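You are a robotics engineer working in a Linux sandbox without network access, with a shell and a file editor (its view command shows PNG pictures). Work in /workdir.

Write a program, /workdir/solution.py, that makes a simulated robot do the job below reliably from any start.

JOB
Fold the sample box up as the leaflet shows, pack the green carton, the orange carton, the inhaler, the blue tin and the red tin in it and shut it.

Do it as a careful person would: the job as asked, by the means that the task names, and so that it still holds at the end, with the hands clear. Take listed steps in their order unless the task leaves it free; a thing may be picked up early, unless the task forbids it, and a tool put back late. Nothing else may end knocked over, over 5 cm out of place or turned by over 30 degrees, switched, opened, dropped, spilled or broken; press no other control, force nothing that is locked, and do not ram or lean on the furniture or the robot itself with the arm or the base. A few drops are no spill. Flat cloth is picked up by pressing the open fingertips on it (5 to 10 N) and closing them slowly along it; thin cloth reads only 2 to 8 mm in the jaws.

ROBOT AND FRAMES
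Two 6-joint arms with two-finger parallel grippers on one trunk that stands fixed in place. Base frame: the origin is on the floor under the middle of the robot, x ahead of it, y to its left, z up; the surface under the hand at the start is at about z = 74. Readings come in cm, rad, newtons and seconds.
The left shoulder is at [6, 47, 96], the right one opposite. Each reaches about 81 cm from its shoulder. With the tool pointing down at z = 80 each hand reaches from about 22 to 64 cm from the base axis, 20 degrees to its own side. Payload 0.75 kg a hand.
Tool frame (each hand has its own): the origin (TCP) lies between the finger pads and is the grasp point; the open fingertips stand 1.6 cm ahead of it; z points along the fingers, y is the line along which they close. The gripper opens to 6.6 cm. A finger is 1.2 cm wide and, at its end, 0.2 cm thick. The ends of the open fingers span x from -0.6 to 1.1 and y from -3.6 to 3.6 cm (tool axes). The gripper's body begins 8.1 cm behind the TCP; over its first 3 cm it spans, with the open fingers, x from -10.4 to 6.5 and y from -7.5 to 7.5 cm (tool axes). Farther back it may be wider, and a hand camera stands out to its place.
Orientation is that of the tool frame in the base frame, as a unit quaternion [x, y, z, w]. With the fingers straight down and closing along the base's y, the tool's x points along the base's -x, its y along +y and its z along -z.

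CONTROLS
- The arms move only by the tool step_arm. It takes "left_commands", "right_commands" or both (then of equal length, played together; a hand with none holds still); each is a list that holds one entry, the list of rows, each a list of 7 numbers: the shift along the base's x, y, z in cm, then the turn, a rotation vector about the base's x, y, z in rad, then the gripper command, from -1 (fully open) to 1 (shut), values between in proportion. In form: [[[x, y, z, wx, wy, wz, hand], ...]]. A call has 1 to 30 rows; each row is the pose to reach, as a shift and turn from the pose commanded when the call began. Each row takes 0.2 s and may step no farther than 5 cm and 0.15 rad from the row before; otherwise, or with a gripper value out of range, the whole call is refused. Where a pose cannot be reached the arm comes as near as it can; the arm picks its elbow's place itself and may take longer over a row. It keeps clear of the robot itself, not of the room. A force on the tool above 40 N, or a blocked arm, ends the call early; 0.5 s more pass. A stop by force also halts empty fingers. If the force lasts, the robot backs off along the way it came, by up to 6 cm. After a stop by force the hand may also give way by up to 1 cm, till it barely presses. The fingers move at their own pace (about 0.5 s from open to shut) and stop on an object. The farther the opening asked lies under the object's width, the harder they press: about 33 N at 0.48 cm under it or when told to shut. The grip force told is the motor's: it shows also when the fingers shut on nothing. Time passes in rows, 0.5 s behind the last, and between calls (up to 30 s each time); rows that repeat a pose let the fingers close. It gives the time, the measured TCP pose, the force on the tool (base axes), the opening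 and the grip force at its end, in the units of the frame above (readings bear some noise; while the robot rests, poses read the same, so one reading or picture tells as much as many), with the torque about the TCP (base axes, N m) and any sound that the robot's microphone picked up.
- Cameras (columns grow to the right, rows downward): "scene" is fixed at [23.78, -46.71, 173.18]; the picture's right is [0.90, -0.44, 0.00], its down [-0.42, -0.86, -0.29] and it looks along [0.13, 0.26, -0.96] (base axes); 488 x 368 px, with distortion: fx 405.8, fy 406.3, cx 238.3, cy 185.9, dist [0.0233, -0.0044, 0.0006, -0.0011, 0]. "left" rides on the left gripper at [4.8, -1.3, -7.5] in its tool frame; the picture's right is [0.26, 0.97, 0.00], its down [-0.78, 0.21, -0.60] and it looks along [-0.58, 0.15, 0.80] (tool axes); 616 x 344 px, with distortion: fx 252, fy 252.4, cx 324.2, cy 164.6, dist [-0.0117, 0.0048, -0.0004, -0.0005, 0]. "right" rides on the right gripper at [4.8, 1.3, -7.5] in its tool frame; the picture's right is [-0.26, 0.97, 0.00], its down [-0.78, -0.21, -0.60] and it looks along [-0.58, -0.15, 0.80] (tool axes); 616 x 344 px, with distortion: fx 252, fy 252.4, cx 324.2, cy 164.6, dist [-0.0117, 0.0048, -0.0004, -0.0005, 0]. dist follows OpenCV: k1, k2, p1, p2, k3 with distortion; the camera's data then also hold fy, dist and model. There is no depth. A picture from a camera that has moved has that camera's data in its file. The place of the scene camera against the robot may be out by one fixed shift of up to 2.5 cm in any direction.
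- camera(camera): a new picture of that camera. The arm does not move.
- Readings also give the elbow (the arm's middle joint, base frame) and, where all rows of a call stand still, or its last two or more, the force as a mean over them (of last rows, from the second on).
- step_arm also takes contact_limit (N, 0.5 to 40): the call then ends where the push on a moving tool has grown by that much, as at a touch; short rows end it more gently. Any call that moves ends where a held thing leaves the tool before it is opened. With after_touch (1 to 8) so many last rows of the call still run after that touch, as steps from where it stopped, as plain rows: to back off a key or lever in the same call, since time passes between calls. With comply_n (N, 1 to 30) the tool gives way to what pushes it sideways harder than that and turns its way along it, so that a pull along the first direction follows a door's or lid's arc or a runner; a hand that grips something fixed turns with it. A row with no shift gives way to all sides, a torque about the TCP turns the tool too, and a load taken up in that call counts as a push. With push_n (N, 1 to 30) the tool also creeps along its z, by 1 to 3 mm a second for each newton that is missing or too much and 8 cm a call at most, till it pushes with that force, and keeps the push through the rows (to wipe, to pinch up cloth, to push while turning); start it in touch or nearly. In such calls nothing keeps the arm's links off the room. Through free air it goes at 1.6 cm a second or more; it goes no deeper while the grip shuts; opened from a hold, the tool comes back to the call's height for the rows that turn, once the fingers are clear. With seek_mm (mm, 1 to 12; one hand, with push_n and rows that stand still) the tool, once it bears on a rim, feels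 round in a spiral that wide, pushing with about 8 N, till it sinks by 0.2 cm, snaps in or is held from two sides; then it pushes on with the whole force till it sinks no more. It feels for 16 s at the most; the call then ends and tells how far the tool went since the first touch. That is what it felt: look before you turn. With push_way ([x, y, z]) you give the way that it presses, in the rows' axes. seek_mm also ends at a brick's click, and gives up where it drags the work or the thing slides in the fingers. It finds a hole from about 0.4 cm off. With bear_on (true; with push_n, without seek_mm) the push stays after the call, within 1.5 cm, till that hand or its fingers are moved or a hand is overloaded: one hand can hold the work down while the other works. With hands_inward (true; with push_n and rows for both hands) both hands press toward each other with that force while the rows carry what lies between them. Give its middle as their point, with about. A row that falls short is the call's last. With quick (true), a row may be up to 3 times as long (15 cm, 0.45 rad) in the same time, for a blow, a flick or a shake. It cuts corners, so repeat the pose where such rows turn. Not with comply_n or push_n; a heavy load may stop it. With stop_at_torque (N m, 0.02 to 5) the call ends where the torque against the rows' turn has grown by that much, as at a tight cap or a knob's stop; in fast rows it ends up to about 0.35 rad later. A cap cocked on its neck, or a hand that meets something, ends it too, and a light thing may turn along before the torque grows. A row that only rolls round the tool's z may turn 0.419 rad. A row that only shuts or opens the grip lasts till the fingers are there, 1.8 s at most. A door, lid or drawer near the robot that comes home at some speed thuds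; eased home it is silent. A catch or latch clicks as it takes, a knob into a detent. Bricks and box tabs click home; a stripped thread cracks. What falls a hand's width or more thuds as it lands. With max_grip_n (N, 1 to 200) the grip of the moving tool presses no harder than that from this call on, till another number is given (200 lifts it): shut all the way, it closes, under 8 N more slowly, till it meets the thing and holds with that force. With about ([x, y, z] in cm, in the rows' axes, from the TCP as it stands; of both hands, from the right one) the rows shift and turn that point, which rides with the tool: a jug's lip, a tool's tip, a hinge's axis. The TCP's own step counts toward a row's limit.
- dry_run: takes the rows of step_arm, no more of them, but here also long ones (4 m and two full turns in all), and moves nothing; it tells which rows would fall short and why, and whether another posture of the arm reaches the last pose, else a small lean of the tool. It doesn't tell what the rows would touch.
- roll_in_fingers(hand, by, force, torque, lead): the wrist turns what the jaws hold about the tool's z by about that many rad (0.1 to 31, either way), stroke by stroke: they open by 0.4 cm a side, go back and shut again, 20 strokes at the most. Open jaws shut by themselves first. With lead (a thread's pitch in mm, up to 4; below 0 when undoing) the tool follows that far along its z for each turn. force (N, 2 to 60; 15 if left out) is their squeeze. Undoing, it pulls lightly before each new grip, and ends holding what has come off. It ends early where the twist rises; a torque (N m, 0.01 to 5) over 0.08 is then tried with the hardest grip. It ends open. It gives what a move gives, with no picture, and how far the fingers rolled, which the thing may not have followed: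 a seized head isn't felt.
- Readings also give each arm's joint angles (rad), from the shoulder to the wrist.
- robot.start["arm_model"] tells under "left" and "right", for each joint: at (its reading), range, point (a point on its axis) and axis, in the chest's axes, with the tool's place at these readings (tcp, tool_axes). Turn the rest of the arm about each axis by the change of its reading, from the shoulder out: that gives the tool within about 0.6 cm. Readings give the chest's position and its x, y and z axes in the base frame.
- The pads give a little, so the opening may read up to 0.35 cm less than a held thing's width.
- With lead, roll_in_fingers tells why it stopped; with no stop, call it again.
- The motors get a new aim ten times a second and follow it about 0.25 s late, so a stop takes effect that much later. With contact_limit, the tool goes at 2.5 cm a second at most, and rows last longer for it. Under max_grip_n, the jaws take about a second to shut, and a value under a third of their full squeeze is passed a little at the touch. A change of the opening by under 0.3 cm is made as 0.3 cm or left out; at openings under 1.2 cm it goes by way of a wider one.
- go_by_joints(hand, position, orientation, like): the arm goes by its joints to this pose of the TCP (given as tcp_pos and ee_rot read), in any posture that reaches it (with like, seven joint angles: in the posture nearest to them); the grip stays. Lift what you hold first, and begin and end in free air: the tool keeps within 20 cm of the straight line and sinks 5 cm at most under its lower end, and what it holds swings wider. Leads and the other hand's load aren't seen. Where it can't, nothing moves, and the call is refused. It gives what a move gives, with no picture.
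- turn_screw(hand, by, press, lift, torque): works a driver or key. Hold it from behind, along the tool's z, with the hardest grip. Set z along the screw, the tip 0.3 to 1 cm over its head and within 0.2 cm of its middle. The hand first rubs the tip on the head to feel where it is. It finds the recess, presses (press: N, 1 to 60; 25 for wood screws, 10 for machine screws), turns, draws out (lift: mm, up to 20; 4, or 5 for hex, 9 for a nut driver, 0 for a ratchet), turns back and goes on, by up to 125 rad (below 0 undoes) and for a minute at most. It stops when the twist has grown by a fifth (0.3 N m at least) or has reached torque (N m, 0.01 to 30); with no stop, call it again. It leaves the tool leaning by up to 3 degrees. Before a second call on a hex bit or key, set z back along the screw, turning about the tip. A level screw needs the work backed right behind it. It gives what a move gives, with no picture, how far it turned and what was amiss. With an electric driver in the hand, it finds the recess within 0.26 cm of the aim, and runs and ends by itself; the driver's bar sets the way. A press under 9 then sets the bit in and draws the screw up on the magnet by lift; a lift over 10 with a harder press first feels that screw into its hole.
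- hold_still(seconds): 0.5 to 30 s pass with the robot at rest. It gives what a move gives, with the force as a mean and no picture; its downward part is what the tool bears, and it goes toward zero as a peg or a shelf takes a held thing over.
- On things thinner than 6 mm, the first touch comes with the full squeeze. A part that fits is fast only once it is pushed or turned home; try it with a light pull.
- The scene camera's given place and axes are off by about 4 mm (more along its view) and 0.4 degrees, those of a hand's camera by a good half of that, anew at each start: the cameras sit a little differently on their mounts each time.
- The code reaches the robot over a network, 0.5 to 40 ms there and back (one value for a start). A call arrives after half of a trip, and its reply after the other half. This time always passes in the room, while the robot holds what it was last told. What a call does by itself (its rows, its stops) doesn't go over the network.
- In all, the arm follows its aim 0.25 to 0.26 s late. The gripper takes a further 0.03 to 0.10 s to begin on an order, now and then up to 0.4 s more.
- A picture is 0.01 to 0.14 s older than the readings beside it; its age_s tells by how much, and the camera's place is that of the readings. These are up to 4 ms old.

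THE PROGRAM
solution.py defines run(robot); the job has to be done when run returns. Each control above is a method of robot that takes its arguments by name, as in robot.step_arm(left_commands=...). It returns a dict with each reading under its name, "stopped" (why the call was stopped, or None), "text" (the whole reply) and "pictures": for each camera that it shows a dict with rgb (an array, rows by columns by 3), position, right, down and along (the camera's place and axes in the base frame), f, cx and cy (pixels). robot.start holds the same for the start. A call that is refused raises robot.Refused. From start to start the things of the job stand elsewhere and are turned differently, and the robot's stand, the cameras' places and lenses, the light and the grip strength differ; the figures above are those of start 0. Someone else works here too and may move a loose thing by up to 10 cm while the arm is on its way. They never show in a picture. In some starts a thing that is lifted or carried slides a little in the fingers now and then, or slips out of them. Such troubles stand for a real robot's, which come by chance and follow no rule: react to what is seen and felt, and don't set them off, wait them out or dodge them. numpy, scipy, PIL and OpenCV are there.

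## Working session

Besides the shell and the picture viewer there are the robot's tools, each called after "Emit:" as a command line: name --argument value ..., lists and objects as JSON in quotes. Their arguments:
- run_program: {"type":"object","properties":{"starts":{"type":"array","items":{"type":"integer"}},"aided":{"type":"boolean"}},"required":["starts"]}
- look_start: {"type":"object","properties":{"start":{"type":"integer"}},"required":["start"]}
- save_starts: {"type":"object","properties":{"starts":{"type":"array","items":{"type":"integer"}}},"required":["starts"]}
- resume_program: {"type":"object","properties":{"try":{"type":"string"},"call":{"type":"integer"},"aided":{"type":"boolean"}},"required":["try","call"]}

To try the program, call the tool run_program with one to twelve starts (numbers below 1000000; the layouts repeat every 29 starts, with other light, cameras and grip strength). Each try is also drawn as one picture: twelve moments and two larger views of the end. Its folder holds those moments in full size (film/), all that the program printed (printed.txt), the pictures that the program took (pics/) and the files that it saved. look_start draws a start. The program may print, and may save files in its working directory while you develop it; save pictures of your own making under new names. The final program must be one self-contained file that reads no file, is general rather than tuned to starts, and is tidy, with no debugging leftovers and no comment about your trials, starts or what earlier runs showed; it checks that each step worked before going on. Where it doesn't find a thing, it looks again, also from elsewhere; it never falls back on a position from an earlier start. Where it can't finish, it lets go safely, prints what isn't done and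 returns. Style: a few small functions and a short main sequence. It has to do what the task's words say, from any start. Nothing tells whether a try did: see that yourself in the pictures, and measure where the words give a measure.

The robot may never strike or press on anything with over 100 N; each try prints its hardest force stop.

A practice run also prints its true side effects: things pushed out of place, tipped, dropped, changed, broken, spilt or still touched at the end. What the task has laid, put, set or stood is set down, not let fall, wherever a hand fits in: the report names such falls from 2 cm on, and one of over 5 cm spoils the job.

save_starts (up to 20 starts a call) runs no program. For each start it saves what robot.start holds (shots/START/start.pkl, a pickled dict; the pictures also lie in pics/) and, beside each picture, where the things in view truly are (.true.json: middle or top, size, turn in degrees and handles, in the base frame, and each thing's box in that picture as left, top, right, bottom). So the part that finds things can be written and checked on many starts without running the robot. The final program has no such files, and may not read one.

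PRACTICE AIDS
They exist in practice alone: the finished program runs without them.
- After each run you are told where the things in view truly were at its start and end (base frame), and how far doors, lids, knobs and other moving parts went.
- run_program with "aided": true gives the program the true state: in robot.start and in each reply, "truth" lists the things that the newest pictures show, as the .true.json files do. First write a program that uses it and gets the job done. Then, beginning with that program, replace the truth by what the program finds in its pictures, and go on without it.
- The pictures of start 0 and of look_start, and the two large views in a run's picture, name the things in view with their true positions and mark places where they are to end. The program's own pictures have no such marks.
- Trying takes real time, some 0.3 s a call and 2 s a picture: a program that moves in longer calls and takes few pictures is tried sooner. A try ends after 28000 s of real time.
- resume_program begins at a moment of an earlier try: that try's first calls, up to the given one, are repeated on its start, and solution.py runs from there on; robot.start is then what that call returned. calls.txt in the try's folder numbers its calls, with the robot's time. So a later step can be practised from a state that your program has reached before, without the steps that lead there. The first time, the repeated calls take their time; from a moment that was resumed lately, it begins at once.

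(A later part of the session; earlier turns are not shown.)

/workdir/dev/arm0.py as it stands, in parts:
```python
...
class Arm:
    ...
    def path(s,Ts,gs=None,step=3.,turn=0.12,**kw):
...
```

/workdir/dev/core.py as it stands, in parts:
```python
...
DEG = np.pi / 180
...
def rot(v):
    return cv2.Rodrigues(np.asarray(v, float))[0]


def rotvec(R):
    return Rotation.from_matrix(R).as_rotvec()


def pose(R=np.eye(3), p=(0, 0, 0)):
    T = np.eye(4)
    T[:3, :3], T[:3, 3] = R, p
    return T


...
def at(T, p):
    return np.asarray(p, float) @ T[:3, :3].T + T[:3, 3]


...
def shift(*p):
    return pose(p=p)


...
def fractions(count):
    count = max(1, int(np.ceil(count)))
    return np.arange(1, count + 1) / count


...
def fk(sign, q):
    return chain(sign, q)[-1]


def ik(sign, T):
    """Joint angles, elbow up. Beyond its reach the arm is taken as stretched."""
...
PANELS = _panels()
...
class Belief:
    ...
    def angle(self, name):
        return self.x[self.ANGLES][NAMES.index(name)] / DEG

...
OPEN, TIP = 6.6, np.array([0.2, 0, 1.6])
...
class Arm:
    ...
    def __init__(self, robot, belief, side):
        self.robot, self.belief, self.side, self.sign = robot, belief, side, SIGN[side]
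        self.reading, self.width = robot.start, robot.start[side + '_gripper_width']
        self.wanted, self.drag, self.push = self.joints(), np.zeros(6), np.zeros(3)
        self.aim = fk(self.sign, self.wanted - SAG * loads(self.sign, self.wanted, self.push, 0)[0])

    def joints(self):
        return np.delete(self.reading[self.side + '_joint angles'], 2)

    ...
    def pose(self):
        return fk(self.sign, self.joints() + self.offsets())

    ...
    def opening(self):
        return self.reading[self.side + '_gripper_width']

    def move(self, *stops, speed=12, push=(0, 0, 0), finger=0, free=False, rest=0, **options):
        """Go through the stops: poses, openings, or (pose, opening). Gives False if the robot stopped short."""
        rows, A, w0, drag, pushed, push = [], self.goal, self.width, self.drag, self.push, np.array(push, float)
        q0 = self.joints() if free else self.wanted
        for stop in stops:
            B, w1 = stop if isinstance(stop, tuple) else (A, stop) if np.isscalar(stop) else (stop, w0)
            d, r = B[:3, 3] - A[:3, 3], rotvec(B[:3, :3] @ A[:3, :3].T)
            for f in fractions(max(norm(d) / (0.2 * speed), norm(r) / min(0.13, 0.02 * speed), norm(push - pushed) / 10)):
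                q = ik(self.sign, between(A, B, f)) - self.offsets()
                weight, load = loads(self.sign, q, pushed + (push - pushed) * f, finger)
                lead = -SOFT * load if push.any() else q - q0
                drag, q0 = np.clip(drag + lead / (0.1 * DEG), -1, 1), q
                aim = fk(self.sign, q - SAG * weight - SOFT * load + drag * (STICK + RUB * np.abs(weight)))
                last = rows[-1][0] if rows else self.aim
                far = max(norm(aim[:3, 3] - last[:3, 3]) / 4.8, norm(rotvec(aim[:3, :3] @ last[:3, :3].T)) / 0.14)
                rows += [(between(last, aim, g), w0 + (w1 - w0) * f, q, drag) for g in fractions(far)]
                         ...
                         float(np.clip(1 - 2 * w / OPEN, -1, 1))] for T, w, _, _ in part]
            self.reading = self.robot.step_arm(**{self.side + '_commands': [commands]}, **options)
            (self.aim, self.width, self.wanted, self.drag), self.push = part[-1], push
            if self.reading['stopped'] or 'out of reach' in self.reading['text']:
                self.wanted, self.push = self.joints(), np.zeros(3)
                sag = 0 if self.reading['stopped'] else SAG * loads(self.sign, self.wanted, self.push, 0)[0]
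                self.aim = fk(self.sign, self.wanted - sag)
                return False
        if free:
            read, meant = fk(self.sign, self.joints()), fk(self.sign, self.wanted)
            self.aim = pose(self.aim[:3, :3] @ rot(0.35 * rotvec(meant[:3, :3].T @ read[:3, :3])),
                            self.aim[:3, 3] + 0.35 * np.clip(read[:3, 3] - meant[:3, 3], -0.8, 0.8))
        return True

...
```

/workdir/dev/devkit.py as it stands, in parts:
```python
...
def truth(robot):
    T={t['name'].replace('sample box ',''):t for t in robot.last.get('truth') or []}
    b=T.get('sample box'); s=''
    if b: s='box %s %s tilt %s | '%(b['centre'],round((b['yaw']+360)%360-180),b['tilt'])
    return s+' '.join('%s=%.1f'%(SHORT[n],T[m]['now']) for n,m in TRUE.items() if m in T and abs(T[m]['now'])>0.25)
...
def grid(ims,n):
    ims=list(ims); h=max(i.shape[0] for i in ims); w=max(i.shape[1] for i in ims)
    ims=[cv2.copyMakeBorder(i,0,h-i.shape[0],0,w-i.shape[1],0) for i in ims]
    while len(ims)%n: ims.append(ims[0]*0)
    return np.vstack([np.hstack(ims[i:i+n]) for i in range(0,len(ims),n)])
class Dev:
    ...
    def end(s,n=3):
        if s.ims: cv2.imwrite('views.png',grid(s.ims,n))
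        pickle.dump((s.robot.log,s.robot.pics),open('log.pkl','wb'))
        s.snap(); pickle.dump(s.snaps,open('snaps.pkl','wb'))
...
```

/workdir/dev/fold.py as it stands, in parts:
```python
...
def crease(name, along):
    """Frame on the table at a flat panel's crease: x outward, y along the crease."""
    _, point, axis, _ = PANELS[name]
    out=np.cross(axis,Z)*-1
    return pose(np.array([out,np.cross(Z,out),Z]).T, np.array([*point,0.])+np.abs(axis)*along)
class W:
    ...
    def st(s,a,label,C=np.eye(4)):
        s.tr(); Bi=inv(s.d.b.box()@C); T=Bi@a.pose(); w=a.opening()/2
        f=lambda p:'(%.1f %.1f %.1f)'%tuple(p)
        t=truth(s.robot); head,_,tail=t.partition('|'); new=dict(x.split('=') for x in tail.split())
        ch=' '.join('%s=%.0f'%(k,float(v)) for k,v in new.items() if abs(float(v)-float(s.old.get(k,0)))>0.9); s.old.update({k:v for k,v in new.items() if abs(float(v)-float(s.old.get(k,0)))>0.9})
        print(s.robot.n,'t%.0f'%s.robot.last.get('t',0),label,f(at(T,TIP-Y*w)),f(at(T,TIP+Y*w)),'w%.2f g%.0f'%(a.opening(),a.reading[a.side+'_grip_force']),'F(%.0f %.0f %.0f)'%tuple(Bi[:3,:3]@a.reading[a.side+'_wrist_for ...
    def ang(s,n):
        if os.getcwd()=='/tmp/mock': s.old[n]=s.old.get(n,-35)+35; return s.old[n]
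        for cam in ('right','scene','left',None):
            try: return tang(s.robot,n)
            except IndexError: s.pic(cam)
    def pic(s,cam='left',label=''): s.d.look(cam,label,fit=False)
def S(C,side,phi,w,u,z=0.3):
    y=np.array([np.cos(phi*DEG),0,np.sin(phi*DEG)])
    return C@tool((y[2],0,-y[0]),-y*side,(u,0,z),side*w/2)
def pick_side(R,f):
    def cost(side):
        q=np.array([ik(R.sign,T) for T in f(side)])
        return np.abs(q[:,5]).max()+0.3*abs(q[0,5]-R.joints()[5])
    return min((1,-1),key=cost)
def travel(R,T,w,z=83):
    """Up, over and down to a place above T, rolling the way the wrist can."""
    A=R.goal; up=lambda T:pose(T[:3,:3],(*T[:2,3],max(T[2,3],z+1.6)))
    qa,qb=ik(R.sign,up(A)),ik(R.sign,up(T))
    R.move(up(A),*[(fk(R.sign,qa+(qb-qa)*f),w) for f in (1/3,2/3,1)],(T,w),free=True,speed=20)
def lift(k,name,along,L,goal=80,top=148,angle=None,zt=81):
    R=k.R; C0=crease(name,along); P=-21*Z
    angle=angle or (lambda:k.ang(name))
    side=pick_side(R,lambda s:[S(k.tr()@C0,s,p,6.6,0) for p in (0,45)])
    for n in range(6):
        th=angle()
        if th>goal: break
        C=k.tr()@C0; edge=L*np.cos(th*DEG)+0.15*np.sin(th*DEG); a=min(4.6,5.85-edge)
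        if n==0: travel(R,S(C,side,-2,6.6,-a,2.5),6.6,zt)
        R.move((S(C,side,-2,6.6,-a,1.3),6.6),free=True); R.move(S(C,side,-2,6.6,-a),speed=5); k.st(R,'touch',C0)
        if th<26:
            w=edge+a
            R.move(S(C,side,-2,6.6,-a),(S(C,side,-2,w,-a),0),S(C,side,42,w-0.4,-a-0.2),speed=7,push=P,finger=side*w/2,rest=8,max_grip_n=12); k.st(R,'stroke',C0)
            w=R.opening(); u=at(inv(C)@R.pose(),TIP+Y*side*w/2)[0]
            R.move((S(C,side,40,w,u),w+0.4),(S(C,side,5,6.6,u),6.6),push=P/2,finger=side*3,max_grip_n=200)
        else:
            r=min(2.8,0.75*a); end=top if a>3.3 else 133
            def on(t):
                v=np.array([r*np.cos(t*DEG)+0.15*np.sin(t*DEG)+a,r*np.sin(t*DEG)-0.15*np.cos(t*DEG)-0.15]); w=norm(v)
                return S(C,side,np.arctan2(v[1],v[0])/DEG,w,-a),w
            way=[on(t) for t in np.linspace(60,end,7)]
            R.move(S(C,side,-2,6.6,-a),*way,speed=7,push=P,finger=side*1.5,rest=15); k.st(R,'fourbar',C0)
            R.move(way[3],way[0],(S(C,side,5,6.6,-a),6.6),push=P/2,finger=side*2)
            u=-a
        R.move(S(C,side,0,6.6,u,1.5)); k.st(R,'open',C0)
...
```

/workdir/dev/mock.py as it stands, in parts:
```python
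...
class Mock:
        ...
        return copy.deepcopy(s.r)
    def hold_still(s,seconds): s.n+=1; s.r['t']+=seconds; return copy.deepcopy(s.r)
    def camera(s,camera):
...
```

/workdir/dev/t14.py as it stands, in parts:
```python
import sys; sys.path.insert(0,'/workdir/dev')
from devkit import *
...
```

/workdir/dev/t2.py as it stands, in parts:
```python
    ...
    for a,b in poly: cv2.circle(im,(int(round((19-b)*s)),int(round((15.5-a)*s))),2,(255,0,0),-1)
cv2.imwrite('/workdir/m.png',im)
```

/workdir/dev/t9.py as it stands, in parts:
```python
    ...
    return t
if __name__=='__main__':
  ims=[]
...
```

View /workdir/start0/pics/000_scene.png

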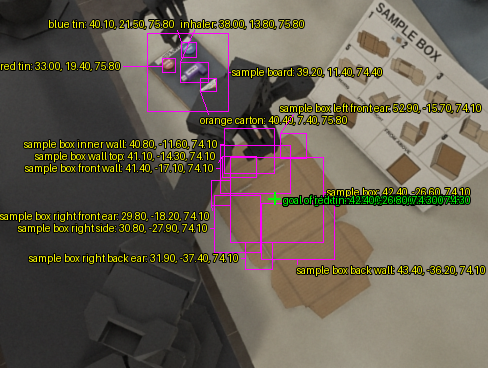

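```bash
cd /workdir; ls runs | tail -20; ls runs/042_start5; cat runs/042_start5/log.txt | head -60; ls start0 start0/pics
```

```text
026_start5
027_start5
028_start5
029_start5
030_start5
031_start5
032_start5
033_start5
034_start5
035_start5
036_start10
036_start3
036_start4
036_start5
037_start5
038_start5
039_start5
040_start5
041_start5
042_start5
calls.txt
film
film.png
log.pkl
log.txt
pics
printed.txt
snaps.pkl
solution.py
views.png
resumed at 35
39 t59 touch (5.8 -0.0 0.3) (-0.8 -0.0 0.5) w6.60 g0 F(-3 -2 3) [37.1, -15.0, 74.1] 6  
40 t64 stroke (-0.6 -0.0 0.4) (-0.6 -0.0 0.4) w0.00 g4 F(3 3 9) [37.5, -15.0, 74.1] 6  
42 t67 open (6.4 0.2 1.7) (-0.2 0.1 1.6) w6.60 g0 F(-11 -8 2) [37.3, -15.0, 74.1] 6  
44 t69 touch (5.6 -0.1 0.1) (-1.0 -0.1 0.3) w6.60 g0 F(-5 -5 4) [37.3, -15.0, 74.1] 6  
  ! 45 stopped in row 18 (right hand): the held thing left the tool; the commanded pose []
45 t74 stroke (0.4 0.1 0.4) (0.4 0.1 0.4) w0.00 g0 F(-1 -2 1) [36.9, -15.4, 74.1] 5  FS=19
47 t78 open (7.7 0.6 2.7) (1.1 0.7 2.6) w6.60 g0 F(-12 -7 2) [36.6, -15.4, 74.1] 6  FS=16
49 t79 touch (5.7 0.1 1.0) (-0.9 0.2 1.2) w6.60 g0 F(2 1 2) [36.6, -15.4, 74.1] 6  
50 t84 stroke (3.6 -0.0 3.4) (0.3 -0.0 0.6) w4.36 g10 F(4 0 14) [35.5, -15.7, 74.1] 5  FS=58
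52 t87 open (7.2 0.4 2.2) (0.6 0.4 2.2) w6.60 g0 F(-10 -6 2) [35.4, -15.7, 74.1] 5  FS=29
54 t88 touch (5.0 0.5 0.6) (-1.6 0.5 0.8) w6.60 g0 F(1 0 3) [35.4, -15.7, 74.1] 5  
  ! 55 stopped in row 5 (right hand): the force on the tool passed its limit at 40 N (t []
55 t90 fourbar (4.3 0.3 0.5) (-0.6 0.4 0.6) w4.82 g0 F(-9 -6 3) [35.0, -15.8, 74.1] 6  FS=31
57 t93 open (7.4 0.6 2.2) (0.8 0.4 2.1) w6.60 g0 F(-10 -6 2) [33.6, -15.6, 74.1] 4  FS=43
59 t95 touch (4.5 0.2 0.4) (-2.1 0.2 0.6) w6.60 g0 F(-5 -3 3) [33.6, -15.6, 74.1] 4  
  ! 60 stopped in row 5 (right hand): the force on the tool passed its limit at 40 N (t []
60 t96 fourbar (3.3 0.0 0.3) (-1.7 0.1 0.4) w4.99 g0 F(-7 -5 2) [33.6, -15.6, 74.1] 4  FS=47
62 t100 open (7.3 0.8 2.2) (0.7 0.7 2.1) w6.58 g0 F(-9 -6 2) [31.2, -15.9, 74.1] 3  FS=43
64 t101 touch (4.5 0.3 0.5) (-2.0 0.3 0.7) w6.58 g0 F(-0 1 4) [31.2, -15.9, 74.1] 3  
65 t107 fourbar (-0.8 0.3 1.6) (-2.0 0.3 0.5) w1.59 g0 F(6 4 17) [31.3, -15.9, 74.1] 3  FS=133
67 t110 open (5.3 0.6 2.0) (-1.3 0.6 2.0) w6.60 g0 F(-8 -6 1) [30.6, -16.2, 74.1] 3  FS=74
  ! 71 stopped in row 4 (right hand): the force on the tool passed its limit at 40 N (t []
72 t115 dragged (3.5 0.3 2.8) (-3.1 0.1 2.8) w6.60 g0 F(-0 -1 -5) [32.8, -15.6, 74.1] 3  
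  ! 73  ["right hand out of reach, approached as far as the arm can: row 7 (row 7: the arm would meet the robot's body; short by 3.3 cm and 0.017 rad)"]
  ! 74  ["right hand out of reach, approached as far as the arm can: row 1 (row 1: the arm would meet the robot's body; short by 2.9 cm and 0.017 rad)"]
  ! 75  ["right hand out of reach, approached as far as the arm can: row 1 (row 1: the arm would meet the robot's body; short by 1.6 cm and 0.017 rad)"]
75 t119 touch (-1.4 -0.3 8.1) (5.1 -0.4 7.8) w6.55 g0 F(-7 -9 -2) [32.8, -15.6, 74.1] 3  
  ! 76  ["right hand out of reach, approached as far as the arm can: row 1 (row 1: the arm would meet the robot's body; short by 2.1 cm and 0.035 rad)"]
76 t119 stroke (-1.4 -0.3 8.1) (5.1 -0.4 7.8) w6.55 g0 F(-6 -8 -1) [32.8, -15.6, 74.1] 3  
  ! 77  ["right hand out of reach, approached as far as the arm can: row 1 (row 1: the arm would meet the robot's body; short by 1.5 cm and 0.122 rad)"]
  ! 78 stopped in row 2 (right hand): the arm was blocked (arm near the robot's body);  []
78 t122 open (-1.8 0.2 7.3) (4.7 0.1 7.0) w6.53 g0 F(-5 -0 -5) [32.8, -15.6, 74.1] 3  
  ! 79  ["right hand out of reach, approached as far as the arm can: row 1 (row 1: the arm would meet the robot's body; short by 1.9 cm and 0.0 rad)"]
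  ! 80  ["right hand out of reach, approached as far as the arm can: row 1 (row 1: the arm would meet the robot's body; short by 1.5 cm and 0.017 rad)"]
80 t123 touch (-1.7 0.2 7.4) (4.8 0.1 7.1) w6.53 g0 F(-5 -0 -3) [32.8, -15.6, 74.1] 3  
  ! 81  ["right hand out of reach, approached as far as the arm can: row 1 (row 1: the arm would meet the robot's body; short by 2.0 cm and 0.017 rad)"]
81 t124 stroke (-1.8 0.2 7.4) (4.8 0.1 7.1) w6.53 g0 F(-5 0 -3) [32.8, -15.6, 74.1] 3  
  ! 82  ["right hand out of reach, approached as far as the arm can: row 1 (row 1: the arm would meet the robot's body; short by 1.4 cm and 0.14 rad)"]
  ! 83 stopped in row 2 (right hand): the arm was blocked (hand on the robot's body); t []
83 t126 open (-1.8 0.1 7.0) (4.7 -0.0 6.7) w6.49 g0 F(-7 -3 -6) [32.8, -15.6, 74.1] 3  
  ! 84  ["right hand out of reach, approached as far as the arm can: row 1 (row 1: the arm would meet the robot's body; short by 1.9 cm and 0.017 rad)"]
  ! 85  ["right hand out of reach, approached as far as the arm can: row 1 (row 1: the arm would meet the robot's body; short by 1.5 cm and 0.017 rad)"]
85 t127 touch (-1.8 0.1 7.0) (4.7 -0.0 6.8) w6.51 g0 F(-6 -2 -5) [32.8, -15.6, 74.1] 3  
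  ! 86  ["right hand out of reach, approached as far as the arm can: row 1 (row 1: the arm would meet the robot's body; short by 2.3 cm and 0.017 rad)"]
86 t128 stroke (-1.9 0.1 7.1) (4.6 -0.1 6.8) w6.51 g0 F(-6 -3 -6) [32.8, -15.6, 74.1] 3  
  ! 87  ["right hand out of reach, approached as far as the arm can: row 1 (row 1: the arm would meet the robot's body; short by 1.2 cm and 0.122 rad)"]
  ! 88 stopped in row 2 (right hand): the arm was blocked (arm near the robot's body);  []
88 t130 open (-2.1 0.4 6.2) (4.4 0.2 6.1) w6.47 g0 F(-7 -1 -6) [32.8, -15.6, 74.1] 3  
  ! 89  ["right hand out of reach, approached as far as the arm can: row 1 (row 1: the arm would meet the robot's body; short by 1.7 cm and 0.017 rad)"]
  ! 90  ["right hand out of reach, approached as far as the arm can: row 1 (row 1: the arm would meet the robot's body; short by 1.5 cm and 0.017 rad)"]
90 t131 touch (-2.1 0.3 6.3) (4.4 0.2 6.1) w6.47 g0 F(-7 -2 -7) [32.8, -15.6, 74.1] 3  
  ! 91  ["right hand out of reach, approached as far as the arm can: row 1 (row 1: the arm would meet the robot's body; short by 2.1 cm and 0.017 rad)"]
91 t132 stroke (-2.0 0.3 6.3) (4.4 0.2 6.1) w6.47 g0 F(-9 -3 -5) [32.8, -15.6, 74.1] 3  
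  ! 92  ["right hand out of reach, approached as far as the arm can: row 1 (row 1: the arm would meet the robot's body; short by 1.1 cm and 0.122 rad)"]
93 t135 open (-3.1 0.3 1.8) (3.4 0.1 1.7) w6.45 g0 F(-3 4 7) [32.8, -15.6, 74.1] 3  
95 t136 touch (-3.3 0.5 1.0) (3.0 0.2 0.7) w6.28 g0 F(-17 2 19) [32.8, -15.6, 74.1] 3  
96 t140 stroke (-0.9 0.7 0.4) (-0.9 0.7 0.4) w0.00 g21 F(2 1 4) [30.7, -15.6, 74.1] 4  
  ! 97 stopped in row 4 (right hand): the force on the tool passed its limit at 50 N (t []
  ! 98 stopped in row 5 (right hand): the arm was blocked (hand on something outside);  []
start0:
pics

start0/pics:
000_left.json
000_left.png
000_right.json
000_right.png
000_scene.json
000_scene.png
```

```bash
cd /workdir; cat > dev/lay.py <<'EOF'
import json,glob,sys; sys.path.insert(0,'/workdir/dev')
from core import *
ims=[]
def things(n):
    T={}
    for f in glob.glob(f'/workdir/shots/{n}/pics/*.true.json'):
        for t in json.load(open(f))['things']: T[t['name']]=t
    return T
if __name__=='__main__':
  for n in range(29):
    T=things(n); im=np.full((300,240,3),255,np.uint8); S=2.7
    px=lambda P:np.c_[(np.asarray(P)[:,0]-2)*S,(50-np.asarray(P)[:,1])*S*0.95].round().astype(np.int32)
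    b=T['sample box']; B=pose(rot(Z*(b['yaw']-180)*DEG),b['centre'])
    cv2.rectangle(im,(0,0),(int(15.5*S),300),(200,200,200),-1)
    for p in PANELS.values(): cv2.polylines(im,[px(at(B,np.c_[np.array(p[3]),np.zeros(len(p[3]))]))],True,(30,90,160),1)
    for k,t in T.items():
        if k.startswith('sample box') or 'goal' in k: continue
        s=np.array(t['size'][:2])/2; M=pose(rot(Z*t['yaw']*DEG),t['centre'])
        cv2.polylines(im,[px(at(M,[(a*s[0],c*s[1],0) for a,c in((1,1),(1,-1),(-1,-1),(-1,1))]))],True,(0,0,0) if 'board' in k else (0,150,0) if 'leaf' in k else (200,0,0),1)
    for r,c in ((58,(0,0,255)),(72,(150,150,255))):
        a=np.linspace(-1.6,0,30)
        cv2.polylines(im,[px(np.c_[6+r*np.cos(a),47+r*np.sin(a)])],False,c,1)
    a=np.linspace(1.6,0,30); cv2.polylines(im,[px(np.c_[6+58*np.cos(a),-47+58*np.sin(a)])],False,(255,0,255),1)
    cv2.putText(im,str(n),(3,16),0,0.6,(0,0,0),2); ims.append(im)
  from devkit import grid
  cv2.imwrite('/workdir/m.png',grid(ims,8))
EOF
python dev/lay.py
```

```text
(no output)
```

View /workdir/m.png

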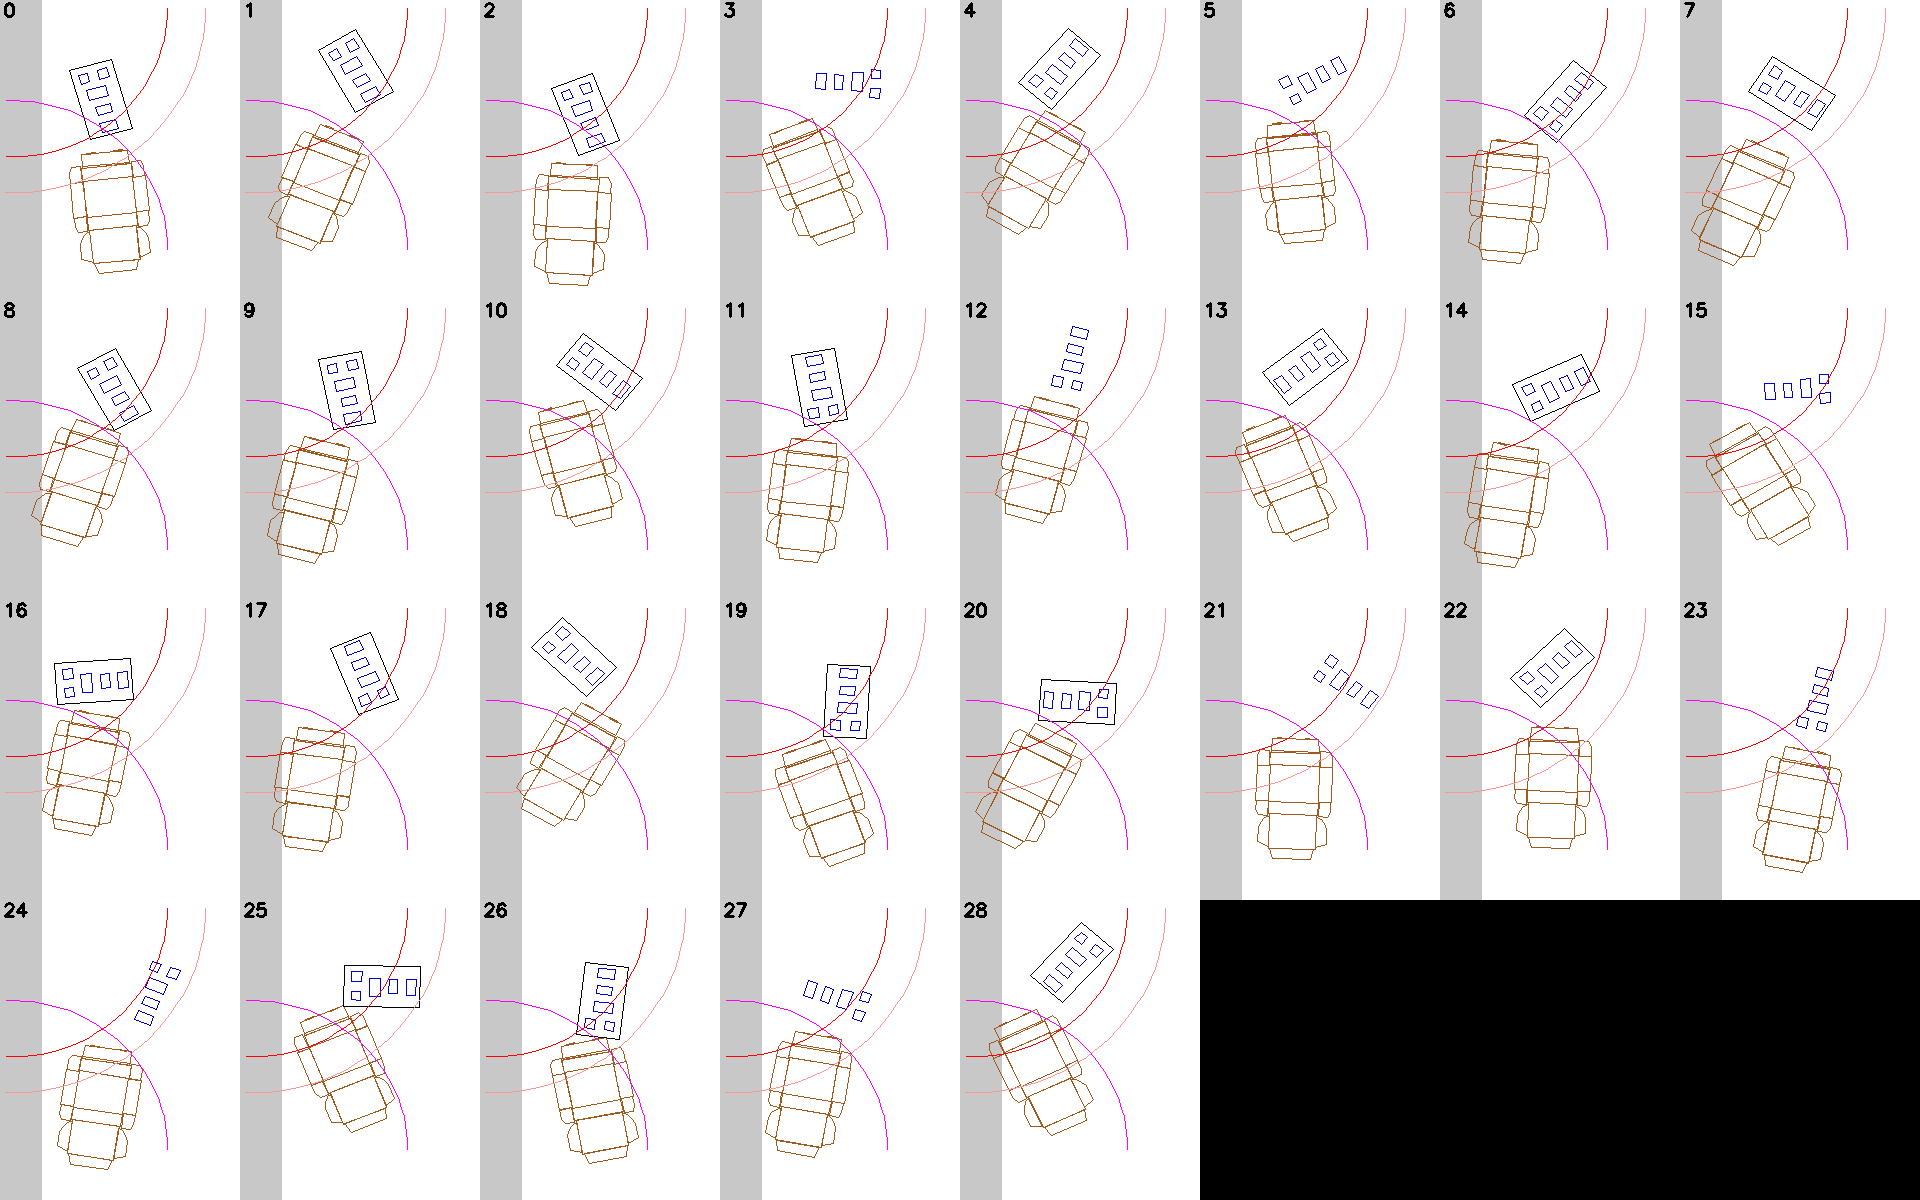

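```bash
cd /workdir; python - <<'EOF'
s=open('dev/core.py').read()
s=s.replace("""max(norm(d) / (0.2 * speed), norm(r) / min(0.13, 0.02 * speed), norm(push - pushed) / 10)):""",
"""max(norm(d) / (0.2 * speed), norm(r) / min(0.13, 0.02 * speed), norm(push - pushed) / 10,
                                   abs(w1 - w0) / (0.2 * speed))):""")
s=s.replace("""        if free:
            read, meant = fk(self.sign, self.joints()), fk(self.sign, self.wanted)
            self.aim = pose(self.aim[:3, :3] @ rot(0.35 * rotvec(meant[:3, :3].T @ read[:3, :3])),
                            self.aim[:3, 3] + 0.35 * np.clip(read[:3, 3] - meant[:3, 3], -0.8, 0.8))
        return True""","""        self.crept |= 'push_n' in options
        if free:
            read, meant = fk(self.sign, self.joints()), fk(self.sign, self.wanted)
            miss = np.clip(read[:3, 3] - meant[:3, 3], -1.5, 1.5) * (0.35, 0.35, 0.9 if self.crept else 0.35)
            self.aim = pose(self.aim[:3, :3] @ rot(0.35 * rotvec(meant[:3, :3].T @ read[:3, :3])), self.aim[:3, 3] + miss)
            self.crept = False
        return True

    def press(self, *stops, force=13, **options):
        \"\"\"Move while bearing down on the table.\"\"\"
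        return self.move(*stops, push=-(force + 2) * Z, push_n=force, push_way=[0, 0, -1], **options)""")
s=s.replace("self.wanted, self.drag, self.push = self.joints(), np.zeros(6), np.zeros(3)","self.wanted, self.drag, self.push, self.crept = self.joints(), np.zeros(6), np.zeros(3), False")
open('dev/core.py','w').write(s)
s=open('dev/fold.py').read()
s=s[:s.index('def lift(')]+'''class Stop(Exception): pass
def need(ok):
    if not ok: raise Stop()
def stroke(k,C0,L,th,side,first=True,zt=81,tilt=42,N=13):
    R=k.R; C=k.tr()@C0; edge=L*np.cos(th*DEG)+0.15*np.sin(th*DEG); a=min(1.6,6.2-edge); w=a+edge
    low=lambda p,w,dz=0:(S(C,side,p,w,-a,max(0.3,-w*np.sin(p*DEG))+dz),w)
    if first: travel(R,low(-4.5,6.6,2)[0],6.6,zt)
    need(R.move(low(-4.5,6.6,0.9),free=True))
    need(R.move(low(-4.5,6.6),speed=5))
    way=[low(-4.5,6.6),low(-4.5,w)]+[low(p,w-0.7*f) for p,f in zip(np.linspace(-4,-1,5),fractions(5))]
    need(R.press(*way,force=N,speed=5,max_grip_n=12)); k.st(R,'caught',C0)
    w=R.opening(); u=at(inv(C)@R.pose(),TIP+Y*side*w/2)[0]; R.width=0
    ok=R.press((S(C,side,tilt,w-0.5,u),0),force=N,speed=7,finger=side*w/2,rest=8); k.st(R,'stroke',C0)
    w=R.opening(); u=at(inv(C)@R.pose(),TIP+Y*side*w/2)[0]; R.width=w
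    if ok: need(R.move((S(C,side,tilt-3,w+0.4,u),w+0.4),(S(C,side,5,6.6,u),6.6),push=-8*Z,finger=side*3,max_grip_n=200))
    need(R.move((S(C,side,0,6.6,u,1.5),6.6),max_grip_n=200)); k.st(R,'open',C0)
def fork(k,C0,L,th,side,first=False,zt=81,tilt=50):
    R=k.R; C=k.tr()@C0; edge=L*np.cos(th*DEG)+0.15*np.sin(th*DEG); a=min(2.5,5.9-edge)
    if first: travel(R,S(C,side,-2,6.6,-a,2),6.6,zt)
    need(R.move((S(C,side,-2,6.6,-a,0.6),6.6),free=True))
    need(R.move((S(C,side,-7,3.5,-0.5,0.7),3.5),(S(C,side,0,0.3,-0.15,0.7),0.3),0,speed=6,max_grip_n=200)); k.st(R,'forked',C0)
    def bent(p): return S(C,side,p,0.3,-0.15-0.6*np.sin(p*DEG),0.7)
    need(R.move(bent(tilt),rest=12,speed=8)); k.st(R,'bent',C0)
    need(R.move(bent(0),(S(C,side,-5,3,-1.0,1.2),3),speed=10)); k.st(R,'open',C0)
def fourbar(k,C0,L,th,side,end=150,first=False,zt=81,N=13,r=2.8,amax=4.6):
    R=k.R; C=k.tr()@C0; edge=L*np.cos(th*DEG)+0.15*np.sin(th*DEG); a=min(amax,5.9-edge)
    def on(t):
        v=np.array([r*np.cos(t*DEG)+0.15*np.sin(t*DEG)+a,r*np.sin(t*DEG)-0.15*np.cos(t*DEG)-0.15]); w=norm(v)
        return S(C,side,np.arctan2(v[1],v[0])/DEG,w,-a),w
    way=[on(t) for t in np.linspace(85,end,6)]
    if first: travel(R,S(C,side,0,6.6,-a,7),6.6,zt)
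    need(R.move((S(C,side,2,6.6,-a,1.2),6.6),free=True)); need(R.move(S(C,side,2,6.6,-a),speed=5))
    need(R.press(S(C,side,2,6.6,-a),(S(C,side,5,a+1.2,-a),a+1.2),*way,force=N,speed=7,finger=side*1.5,rest=12)); k.st(R,'fourbar',C0)
    need(R.move(way[2],way[0],(S(C,side,10,6.6,-a),6.6),push=-10*Z,finger=side*2))
    need(R.move(S(C,side,0,6.6,-a,1.5))); k.st(R,'open',C0)
def lift(k,name,along,L,goal=70,angle=None,zt=81,**kw):
    R=k.R; C0=crease(name,along); angle=angle or (lambda:k.ang(name))
    side=pick_side(R,lambda s:[S(k.tr()@C0,s,p,6.6,0) for p in (0,45)])
    for n in range(6):
        th=angle()
        if th>goal: return
        if th<26: stroke(k,C0,L,th,side,n==0,zt)
        elif th<65: fork(k,C0,L,th,side,n==0,zt)
        else: fourbar(k,C0,L,th,side,first=n==0,zt=zt,**kw)
    raise Stop()
def ear(k,name,end=142,r=2.7,N=12):
    R=k.R; su=1 if 'far' in name else -1; sv=1 if 'front' in name else -1
    def polar(th,r): return np.array([su*(9.15-r*np.sin(th*DEG)),sv*(6.83+r*np.cos(th*DEG)),0])
    out=4.68*np.cos(k.ang(name.split()[0]+' side')*DEG)+0.85
    Pv=polar(end+4,r); B=k.tr(); du=abs(Pv[0]-su*(9.15+out)); dv=np.sqrt(6.6**2-du**2)-(6.83-abs(Pv[1]))
    th0,r0=-np.arctan2(out,dv)/DEG,np.hypot(out,dv)
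    def T(side,f,z=0.3):
        v=polar(th0+(end-4-th0)*f,r0+(r-r0)*min(1,2*f)**2)-Pv; w=min(6.6,norm(v))
        return S(B@pose(rot(Z*np.arctan2(v[1],v[0])),Pv),side,4+6*f,w,0,z),w
    side=pick_side(R,lambda s:[T(s,t)[0] for t in (0,1)])
    travel(R,T(side,0,6.5)[0],6.6,81)
    need(R.move(T(side,0,1.2),free=True)); need(R.move(T(side,0),speed=5)); k.st(R,'touch')
    way=[T(side,t) for t in np.linspace(0,1,12)]
    need(R.press(*way,force=N,finger=side*1.5,rest=12,speed=9)); k.st(R,'swept')
    k.pic()
    need(R.move(*way[-2:-8:-1],push=-8*Z,finger=side*1.5)); k.st(R,'back')
    need(R.move(shift(0,0,7)@R.goal)); k.st(R,'up')
def drag(k,dx,dy=0):
    B=k.tr(); side=pick_side(k.R,lambda s:[S(B,s,0,6.6,0)]); T=S(B,side,0,6.6,-3.3)
    travel(k.R,shift(0,0,1)@T,6.6,81); need(k.R.move(T,speed=5))
    need(k.R.press(T,shift(dx,dy,0)@T,force=6,speed=8)); need(k.R.move(shift(0,0,2)@k.R.goal)); k.st(k.R,'dragged')
'''
open('dev/fold.py','w').write(s)
EOF
cat > solution.py <<'EOF'
import sys; sys.path.insert(0,'/workdir/dev')
from fold import *
def run(robot):
    k=W(robot,'027_start5'); k.pic()
    try:
        lift(k,'far side',0,4.87); k.pic()
        drag(k,38-k.tr()[0,3])
        lift(k,'near side',0,4.87); k.pic()
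        for n in ('near front ear','far front ear','far back ear','near back ear'): ear(k,n)
        k.pic()
    except Stop: print('STOP')
    finally: k.d.end()
EOF
python dev/mock.py 026_start5 35 | tail; tail -3 /tmp/mock/log.txt
```

```text
mock ok; calls 103 t 173
101 t172 back (-6.4 -7.2 0.2) (-8.0 -4.8 -0.1) w2.94 g0 F(2 1 3) [37.1, -15.0, 74.1] 6  
  ! 102  ['']
102 t173 up (-5.5 -6.4 8.8) (-7.1 -4.0 8.5) w2.94 g0 F(2 1 3) [37.1, -15.0, 74.1] 6  
```

Emit:
resume_program --try "026_start5" --call 35 --aided true

```text
start 5: the program ran to its end; ended at 110 s after 33 calls; force stops 0; side effects: none; picture: runs/043_start5/film.png
truly, at the start (base frame, cm): sample box middle [37.1, -15.0, 74.1], turned -174.0 degrees; green carton middle [53.1, 24.6, 75.8], turned -61.0 degrees; sample box inside top [37.1, -15.2, 74.3], turned -174.0 degrees; orange carton middle [47.3, 21.4, 75.8], turned -61.0 degrees; inhaler middle [41.5, 17.7, 75.8], turned -61.0 degrees; blue tin middle [33.6, 18.1, 75.8], turned -61.0 degrees; red tin middle [37.1, 11.6, 75.8], turned -61.0 degrees; sample box front wall middle [36.0, -5.5, 74.1], turned to -0.0 degrees (shut 90.0, open 0.0); sample box wall top middle [35.7, -2.7, 74.1], turned to -0.0 degrees (shut 90.0, open 0.0); sample box inner wall middle [35.4, 0.0, 74.1], turned to 0.0 degrees (shut 90.0, open 0.0); sample box right front ear middle [24.5, -6.6, 74.1], turned to -0.0 degrees (shut 90.0, open 0.0); sample box right side middle [25.5, -16.3, 74.1], turned to 0.0 degrees (shut 90.0, open 0.0); sample box left front ear middle [47.5, -4.1, 74.1], turned to -0.0 degrees (shut 90.0, open 0.0); sample box left side middle [48.6, -13.8, 74.1], turned to 0.0 degrees (shut 90.0, open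 0.0); sample box back wall middle [38.2, -24.6, 74.1], turned to -0.0 degrees (shut 90.0, open 0.0); sample box right back ear middle [26.6, -25.8, 74.1], turned to 0.0 degrees (shut 90.0, open 0.0)
truly, at the end (base frame, cm): sample box middle [36.4, -15.4, 74.1], turned -174.0 degrees; green carton middle [53.1, 24.6, 75.8], turned -61.0 degrees; sample box inside top [36.5, -15.6, 74.3], turned -174.0 degrees; orange carton middle [47.3, 21.4, 75.8], turned -61.0 degrees; inhaler middle [41.5, 17.7, 75.8], turned -61.0 degrees; blue tin middle [33.6, 18.1, 75.8], turned -61.0 degrees; red tin middle [37.1, 11.6, 75.8], turned -61.0 degrees; sample box right side middle [24.9, -16.5, 74.2], turned to 0.2 degrees (shut 90.0, open 0.0); sample box right front ear middle [23.9, -6.8, 74.2], turned to 0.3 degrees (shut 90.0, open 0.0); sample box right back ear middle [25.8, -26.1, 74.2], turned to 0.2 degrees (shut 90.0, open 0.0); sample board middle [43.6, 19.4, 74.4], turned -61.0 degrees; sample box left front ear middle [45.3, -4.8, 76.5], turned to -0.7 degrees (shut 90.0, open 0.0); sample box inner wall middle [35.0, -0.3, 74.2], turned to -0.0 degrees (shut 90.0, open 0.0); sample box front wall middle [35.5, -5.8, 74.2], turned to 0.0 degrees (shut 90.0, open 0.0); sample box wall top middle [35.2, -3.0, 74.2], turned to -0.0 degrees (shut 90.0, open 0.0); sample box back wall middle [37.4, -25.0, 74.2], turned to 0.0 degrees (shut 90.0, open 0.0)
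truly, parts that move: sample box front wall turns from 90 (shut) to 0 (open) degrees: -0 at the start, -0 to 0.4 on the way, 0 at the end; sample box wall top turns from 90 (shut) to 0 (open) degrees: -0 at the start, -0 to -0 on the way, -0 at the end; sample box inner wall turns from 90 (shut) to 0 (open) degrees: 0 at the start, 0 to 0 on the way, -0 at the end; sample box right front ear turns from 90 (shut) to 0 (open) degrees: -0 at the start, -0 to 0.3 on the way, 0.3 at the end; sample box right side turns from 90 (shut) to 0 (open) degrees: 0 at the start, 0 to 0.2 on the way, 0.2 at the end; sample box left front ear turns from 90 (shut) to 0 (open) degrees: -0 at the start, -0.7 to -0 on the way, -0.7 at the end; sample box left side turns from 90 (shut) to 0 (open) degrees: 0 at the start, 0 to 134.5 on the way, 74.3 at the end; sample box back wall turns from 90 (shut) to 0 (open) degrees: -0 at the start, -0 to 0.1 on the way, 0 at the end
```

```bash
cd /workdir; d=$(ls -d runs/* | tail -1); echo $d; cat $d/log.txt
```

```text
runs/043_start5
resumed at 35
40 t62 caught (5.0 -0.1 0.2) (-0.7 -0.1 0.3) w5.69 g7 F(13 6 14) [36.8, -15.1, 74.1] 6  FS=2
41 t65 stroke (0.6 -0.2 0.4) (0.6 -0.2 0.4) w0.00 g20 F(-0 -1 3) [36.5, -15.3, 74.1] 5  FS=15
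43 t68 open (7.2 0.2 1.8) (0.6 0.1 1.8) w6.60 g0 F(-10 -7 2) [36.4, -15.3, 74.1] 6  FS=11
46 t71 caught (4.9 -0.3 0.2) (-1.0 -0.2 0.3) w5.84 g11 F(12 7 15) [36.2, -15.4, 74.1] 6  FS=14
47 t75 stroke (3.7 -0.2 3.5) (0.4 -0.1 0.5) w4.47 g10 F(4 3 13) [35.4, -15.6, 74.1] 5  FS=54
49 t77 open (7.1 0.1 1.6) (0.5 -0.0 1.6) w6.60 g0 F(-10 -6 2) [35.3, -15.7, 74.1] 5  FS=24
52 t81 caught (4.4 -0.2 0.2) (-1.0 -0.2 0.3) w5.49 g0 F(13 7 14) [35.2, -15.8, 74.1] 5  FS=26
53 t84 stroke (3.2 -0.2 3.1) (0.3 -0.2 0.6) w3.81 g10 F(3 1 15) [34.4, -16.0, 74.1] 5  FS=72
55 t87 open (7.3 -0.0 1.8) (0.7 -0.0 1.8) w6.60 g0 F(-9 -6 3) [34.3, -16.0, 74.1] 5  FS=34
57 t94 forked (0.6 -0.3 1.7) (0.2 -0.3 1.7) w0.35 g8 F(6 5 0) [34.3, -15.6, 74.1] 5  FS=84
58 t98 bent (-0.6 0.1 1.3) (-0.8 0.1 1.1) w0.33 g7 F(1 3 6) [34.5, -15.6, 74.1] 4  FS=134
59 t101 open (1.7 -0.4 1.0) (-1.3 -0.3 1.3) w3.03 g0 F(-9 -6 2) [34.6, -15.8, 74.1] 6  FS=75
64 t106 dragged (4.0 -0.5 2.7) (-2.6 -0.5 2.7) w6.60 g0 F(-0 0 -6) [36.4, -15.4, 74.1] 6  
  ! 68  ["right hand out of reach, approached as far as the arm can: row 1 (row 1: the arm would meet the robot's body; short by 1.1 cm and 0.017 rad)"]
STOP
```

```bash
cd /workdir; python - <<'EOF'
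s=open('dev/fold.py').read()
s=s.replace("tilt=42,N=13):","tilt=47,N=16):").replace("max_grip_n=12)","max_grip_n=11)")
s+='''
def carry(k,goal,name='far side',along=0):
    R=k.R; C0=crease(name,along); th=k.ang(name); B=k.tr()
    def T(B,side,w): return S(B@C0,side,0,w,2.6*np.cos(th*DEG)-w/2,2.6)
    side=pick_side(R,lambda s:[T(B,s,3),T(goal,s,3)])
    if norm((R.goal-T(B,side,3))[:3])>3: travel(R,shift(0,0,3)@T(B,side,3),3,79)
    need(R.move((T(B,side,3),3),0)); need(R.move(T(goal,side,0.3),speed=8)); need(R.move(3,shift(0,0,3.5)@T(goal,side,3))); k.st(R,'carried')
def scan(k):
    R=k.R; rb=k.robot._r
    for side in (1,-1):
        out=[]
        for y in (-5,-15,-25,-35,-45,-55):
            C=pose(rot(Z*np.pi),(0,y,74)); lo,hi=18,32
            for it in range(5):
                x=(lo+hi)/2; T=S(shift(x,0,0)@C,side,-4.5,6.6,-1.4,0.52); up=shift(3,0,12)@T; A=R.aim
                qa,qb=ik(1,shift(0,0,12)@A),ik(1,up)
                rows=[[*(P[:3,3]-A[:3,3]),*rotvec(P[:3,:3]@A[:3,:3].T),-1] for P in [fk(1,qa+(qb-qa)*f) for f in (0,.33,.67,1)]+[T]]
                t=rb.dry_run(right_commands=[rows])['text']
                if 'body' in t or 'short by' in t: lo=x
                else: hi=x
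            out.append(round(hi,1))
        print('crease min x',side,out,t[:200])
'''
open('dev/fold.py','w').write(s)
EOF
cat > solution.py <<'EOF'
import sys; sys.path.insert(0,'/workdir/dev')
from fold import *
def run(robot):
    k=W(robot,'043_start5')
    try:
        scan(k)
        carry(k,pose(rot(Z*0),(39.5,-15,74)))
        lift(k,'near side',0,4.87); k.pic()
        for n in ('near front ear','far front ear','far back ear','near back ear'): ear(k,n)
        k.pic()
    except Stop: print('STOP')
    finally: k.d.end()
EOF
sed -i "s/    def hold_still/    def dry_run(s,**kw): return dict(text='')\n    def hold_still/" dev/mock.py
python dev/mock.py 043_start5 59 | tail; tail -1 /tmp/mock/log.txt
```

```text
call 90 right LIMIT [0.74 0.83 1.32 0.21 1.06 3.11]
call 93 right LIMIT [ 0.74  0.81  1.32  0.21  1.04 -3.07]
mock ok; calls 110 t 197
109 t197 up (-5.4 -6.5 8.7) (-7.1 -4.1 8.4) w2.94 g0 F(-9 -6 2) [34.6, -15.8, 74.1] 6  
```

Emit:
resume_program --try "043_start5" --call 59 --aided true

```text
start 5: the program crashed; ended at 107 s after 67 calls; force stops 0; side effects: none; picture: runs/044_start5/film.png
truly, at the start (base frame, cm): sample box middle [37.1, -15.0, 74.1], turned -174.0 degrees; green carton middle [53.1, 24.6, 75.8], turned -61.0 degrees; sample box inside top [37.1, -15.2, 74.3], turned -174.0 degrees; orange carton middle [47.3, 21.4, 75.8], turned -61.0 degrees; inhaler middle [41.5, 17.7, 75.8], turned -61.0 degrees; blue tin middle [33.6, 18.1, 75.8], turned -61.0 degrees; red tin middle [37.1, 11.6, 75.8], turned -61.0 degrees; sample box front wall middle [36.0, -5.5, 74.1], turned to -0.0 degrees (shut 90.0, open 0.0); sample box wall top middle [35.7, -2.7, 74.1], turned to -0.0 degrees (shut 90.0, open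 0.0); sample box inner wall middle [35.4, 0.0, 74.1], turned to 0.0 degrees (shut 90.0, open 0.0); sample box right front ear middle [24.5, -6.6, 74.1], turned to -0.0 degrees (shut 90.0, open 0.0); sample box right side middle [25.5, -16.3, 74.1], turned to 0.0 degrees (shut 90.0, open 0.0); sample box left front ear middle [47.5, -4.1, 74.1], turned to -0.0 degrees (shut 90.0, open 0.0); sample box left side middle [48.6, -13.8, 74.1], turned to 0.0 degrees (shut 90.0, open 0.0); sample box back wall middle [38.2, -24.6, 74.1], turned to -0.0 degrees (shut 90.0, open 0.0); sample box right back ear middle [26.6, -25.8, 74.1], turned to 0.0 degrees (shut 90.0, open 0.0)
truly, at the end (base frame, cm): sample box middle [39.4, -14.9, 74.2], turned 180.0 degrees; green carton middle [53.1, 24.6, 75.8], turned -61.0 degrees; sample box inside top [39.4, -15.1, 74.3], turned 180.0 degrees; orange carton middle [47.3, 21.4, 75.8], turned -61.0 degrees; inhaler middle [41.5, 17.7, 75.8], turned -61.0 degrees; blue tin middle [33.6, 18.1, 75.8], turned -61.0 degrees; red tin middle [37.1, 11.6, 75.8], turned -61.0 degrees; sample box left side middle [49.2, -15.0, 76.5], turned to 74.6 degrees (shut 90.0, open 0.0); sample box inner wall middle [39.5, 0.2, 74.2], turned to -0.0 degrees (shut 90.0, open 0.0); sample box left back ear middle [49.1, -24.6, 76.5], turned to -0.7 degrees (shut 90.0, open 0.0); sample box left front ear middle [49.3, -5.3, 76.5], turned to -0.7 degrees (shut 90.0, open 0.0); sample box wall top middle [39.5, -2.5, 74.2], turned to -0.0 degrees (shut 90.0, open 0.0); sample board middle [43.6, 19.4, 74.4], turned -61.0 degrees; sample box front wall middle [39.4, -5.3, 74.2], turned to 0.1 degrees (shut 90.0, open 0.0); sample box back wall middle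 [39.3, -24.6, 74.2], turned to -0.0 degrees (shut 90.0, open 0.0); sample box left lid wing middle [49.8, -34.0, 74.2], turned to 0.1 degrees (shut 90.0, open 0.0)
truly, parts that move: sample box front wall turns from 90 (shut) to 0 (open) degrees: -0 at the start, -0 to 0.4 on the way, 0.1 at the end; sample box wall top turns from 90 (shut) to 0 (open) degrees: -0 at the start, -0 to -0 on the way, -0 at the end; sample box inner wall turns from 90 (shut) to 0 (open) degrees: 0 at the start, 0 to 0 on the way, -0 at the end; sample box right front ear turns from 90 (shut) to 0 (open) degrees: -0 at the start, -0 to -0 on the way, -0 at the end; sample box right side turns from 90 (shut) to 0 (open) degrees: 0 at the start, 0 to 0.1 on the way, 0.1 at the end; sample box left front ear turns from 90 (shut) to 0 (open) degrees: -0 at the start, -0.7 to -0 on the way, -0.7 at the end; sample box left side turns from 90 (shut) to 0 (open) degrees: 0 at the start, 0 to 134.5 on the way, 74.6 at the end; sample box back wall turns from 90 (shut) to 0 (open) degrees: -0 at the start, -0 to 0.1 on the way, -0 at the end
Traceback (most recent call last):
  File "/workdir/dev/fold.py", line 21, in ang
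    try: return tang(s.robot,n)
                ~~~~^^^^^^^^^^^
  File "/workdir/dev/devkit.py", line 129, in tang
    return [t['now'] for t in robot.last['truth'] if t['name']=='sample box '+TRUE[n]][0]
           ~~~~~~~~~~~~~~~~~~~~~~~~~~~~~~~~~~~~~~~~~~~~~~~~~~~~~~~~~~~~~~~~~~~~~~~~~~~^^^
IndexError: list index out of range

During handling of the above exception, another exception occurred:

Traceback (most recent call last):
  File "solution.py", line 8, in run
    lift(k,'near side',0,4.87); k.pic()
    ~~~~^^^^^^^^^^^^^^^^^^^^^^
  File "/workdir/dev/fold.py", line 76, in lift
    th=angle()
  File "/workdir/dev/fold.py", line 73, in <lambda>
    R=k.R; C0=crease(name,along); angle=angle or (lambda:k.ang(name))
                                                         ~~~~~^^^^^^
  File "/workdir/dev/fold.py", line 22, in ang
    except IndexError: s.pic(cam)
                       ~~~~~^^^^^
  File "/workdir/dev/fold.py", line 23, in pic
    def pic(s,cam='left',label=''): s.d.look(cam,label,fit=False)
                                    ~~~~~~~~^^^^^^^^^^^^^^^^^^^^^
  File "/workdir/dev/devkit.py", line 60, in look
    pic=s.robot.camera(camera=name)['pictures'][name]
        ~~~~~~~~~~~~~~^^^^^^^^^^^^^
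  File "/workdir/dev/devkit.py", line 13, in call
    s.before(); r=f(**kw); s.n+=1; s.last=r
                  ~^^^^^^
Refused: no such camera
```

```bash
cd /workdir; d=$(ls -d runs/* | tail -1); echo $d; cat $d/log.txt
```

```text
runs/044_start5
resumed at 59
crease min x 1 [32, 32, 32, 32, 32, 32] right hand would fall short: row 4, 5 (row 4: joint 6 at its end (1 is at the shoulder); short by 4.5 cm and 1.658 rad; another posture of the arm reaches the last pose)
crease min x -1 [28.1, 28.1, 28.1, 28.1, 28.1, 28.1] every row is in reach
62 t106 carried (10.9 -0.3 6.2) (7.9 -0.3 6.2) w3.00 g0 F(2 2 -6) [39.4, -14.9, 74.2] 0  FS=75
```

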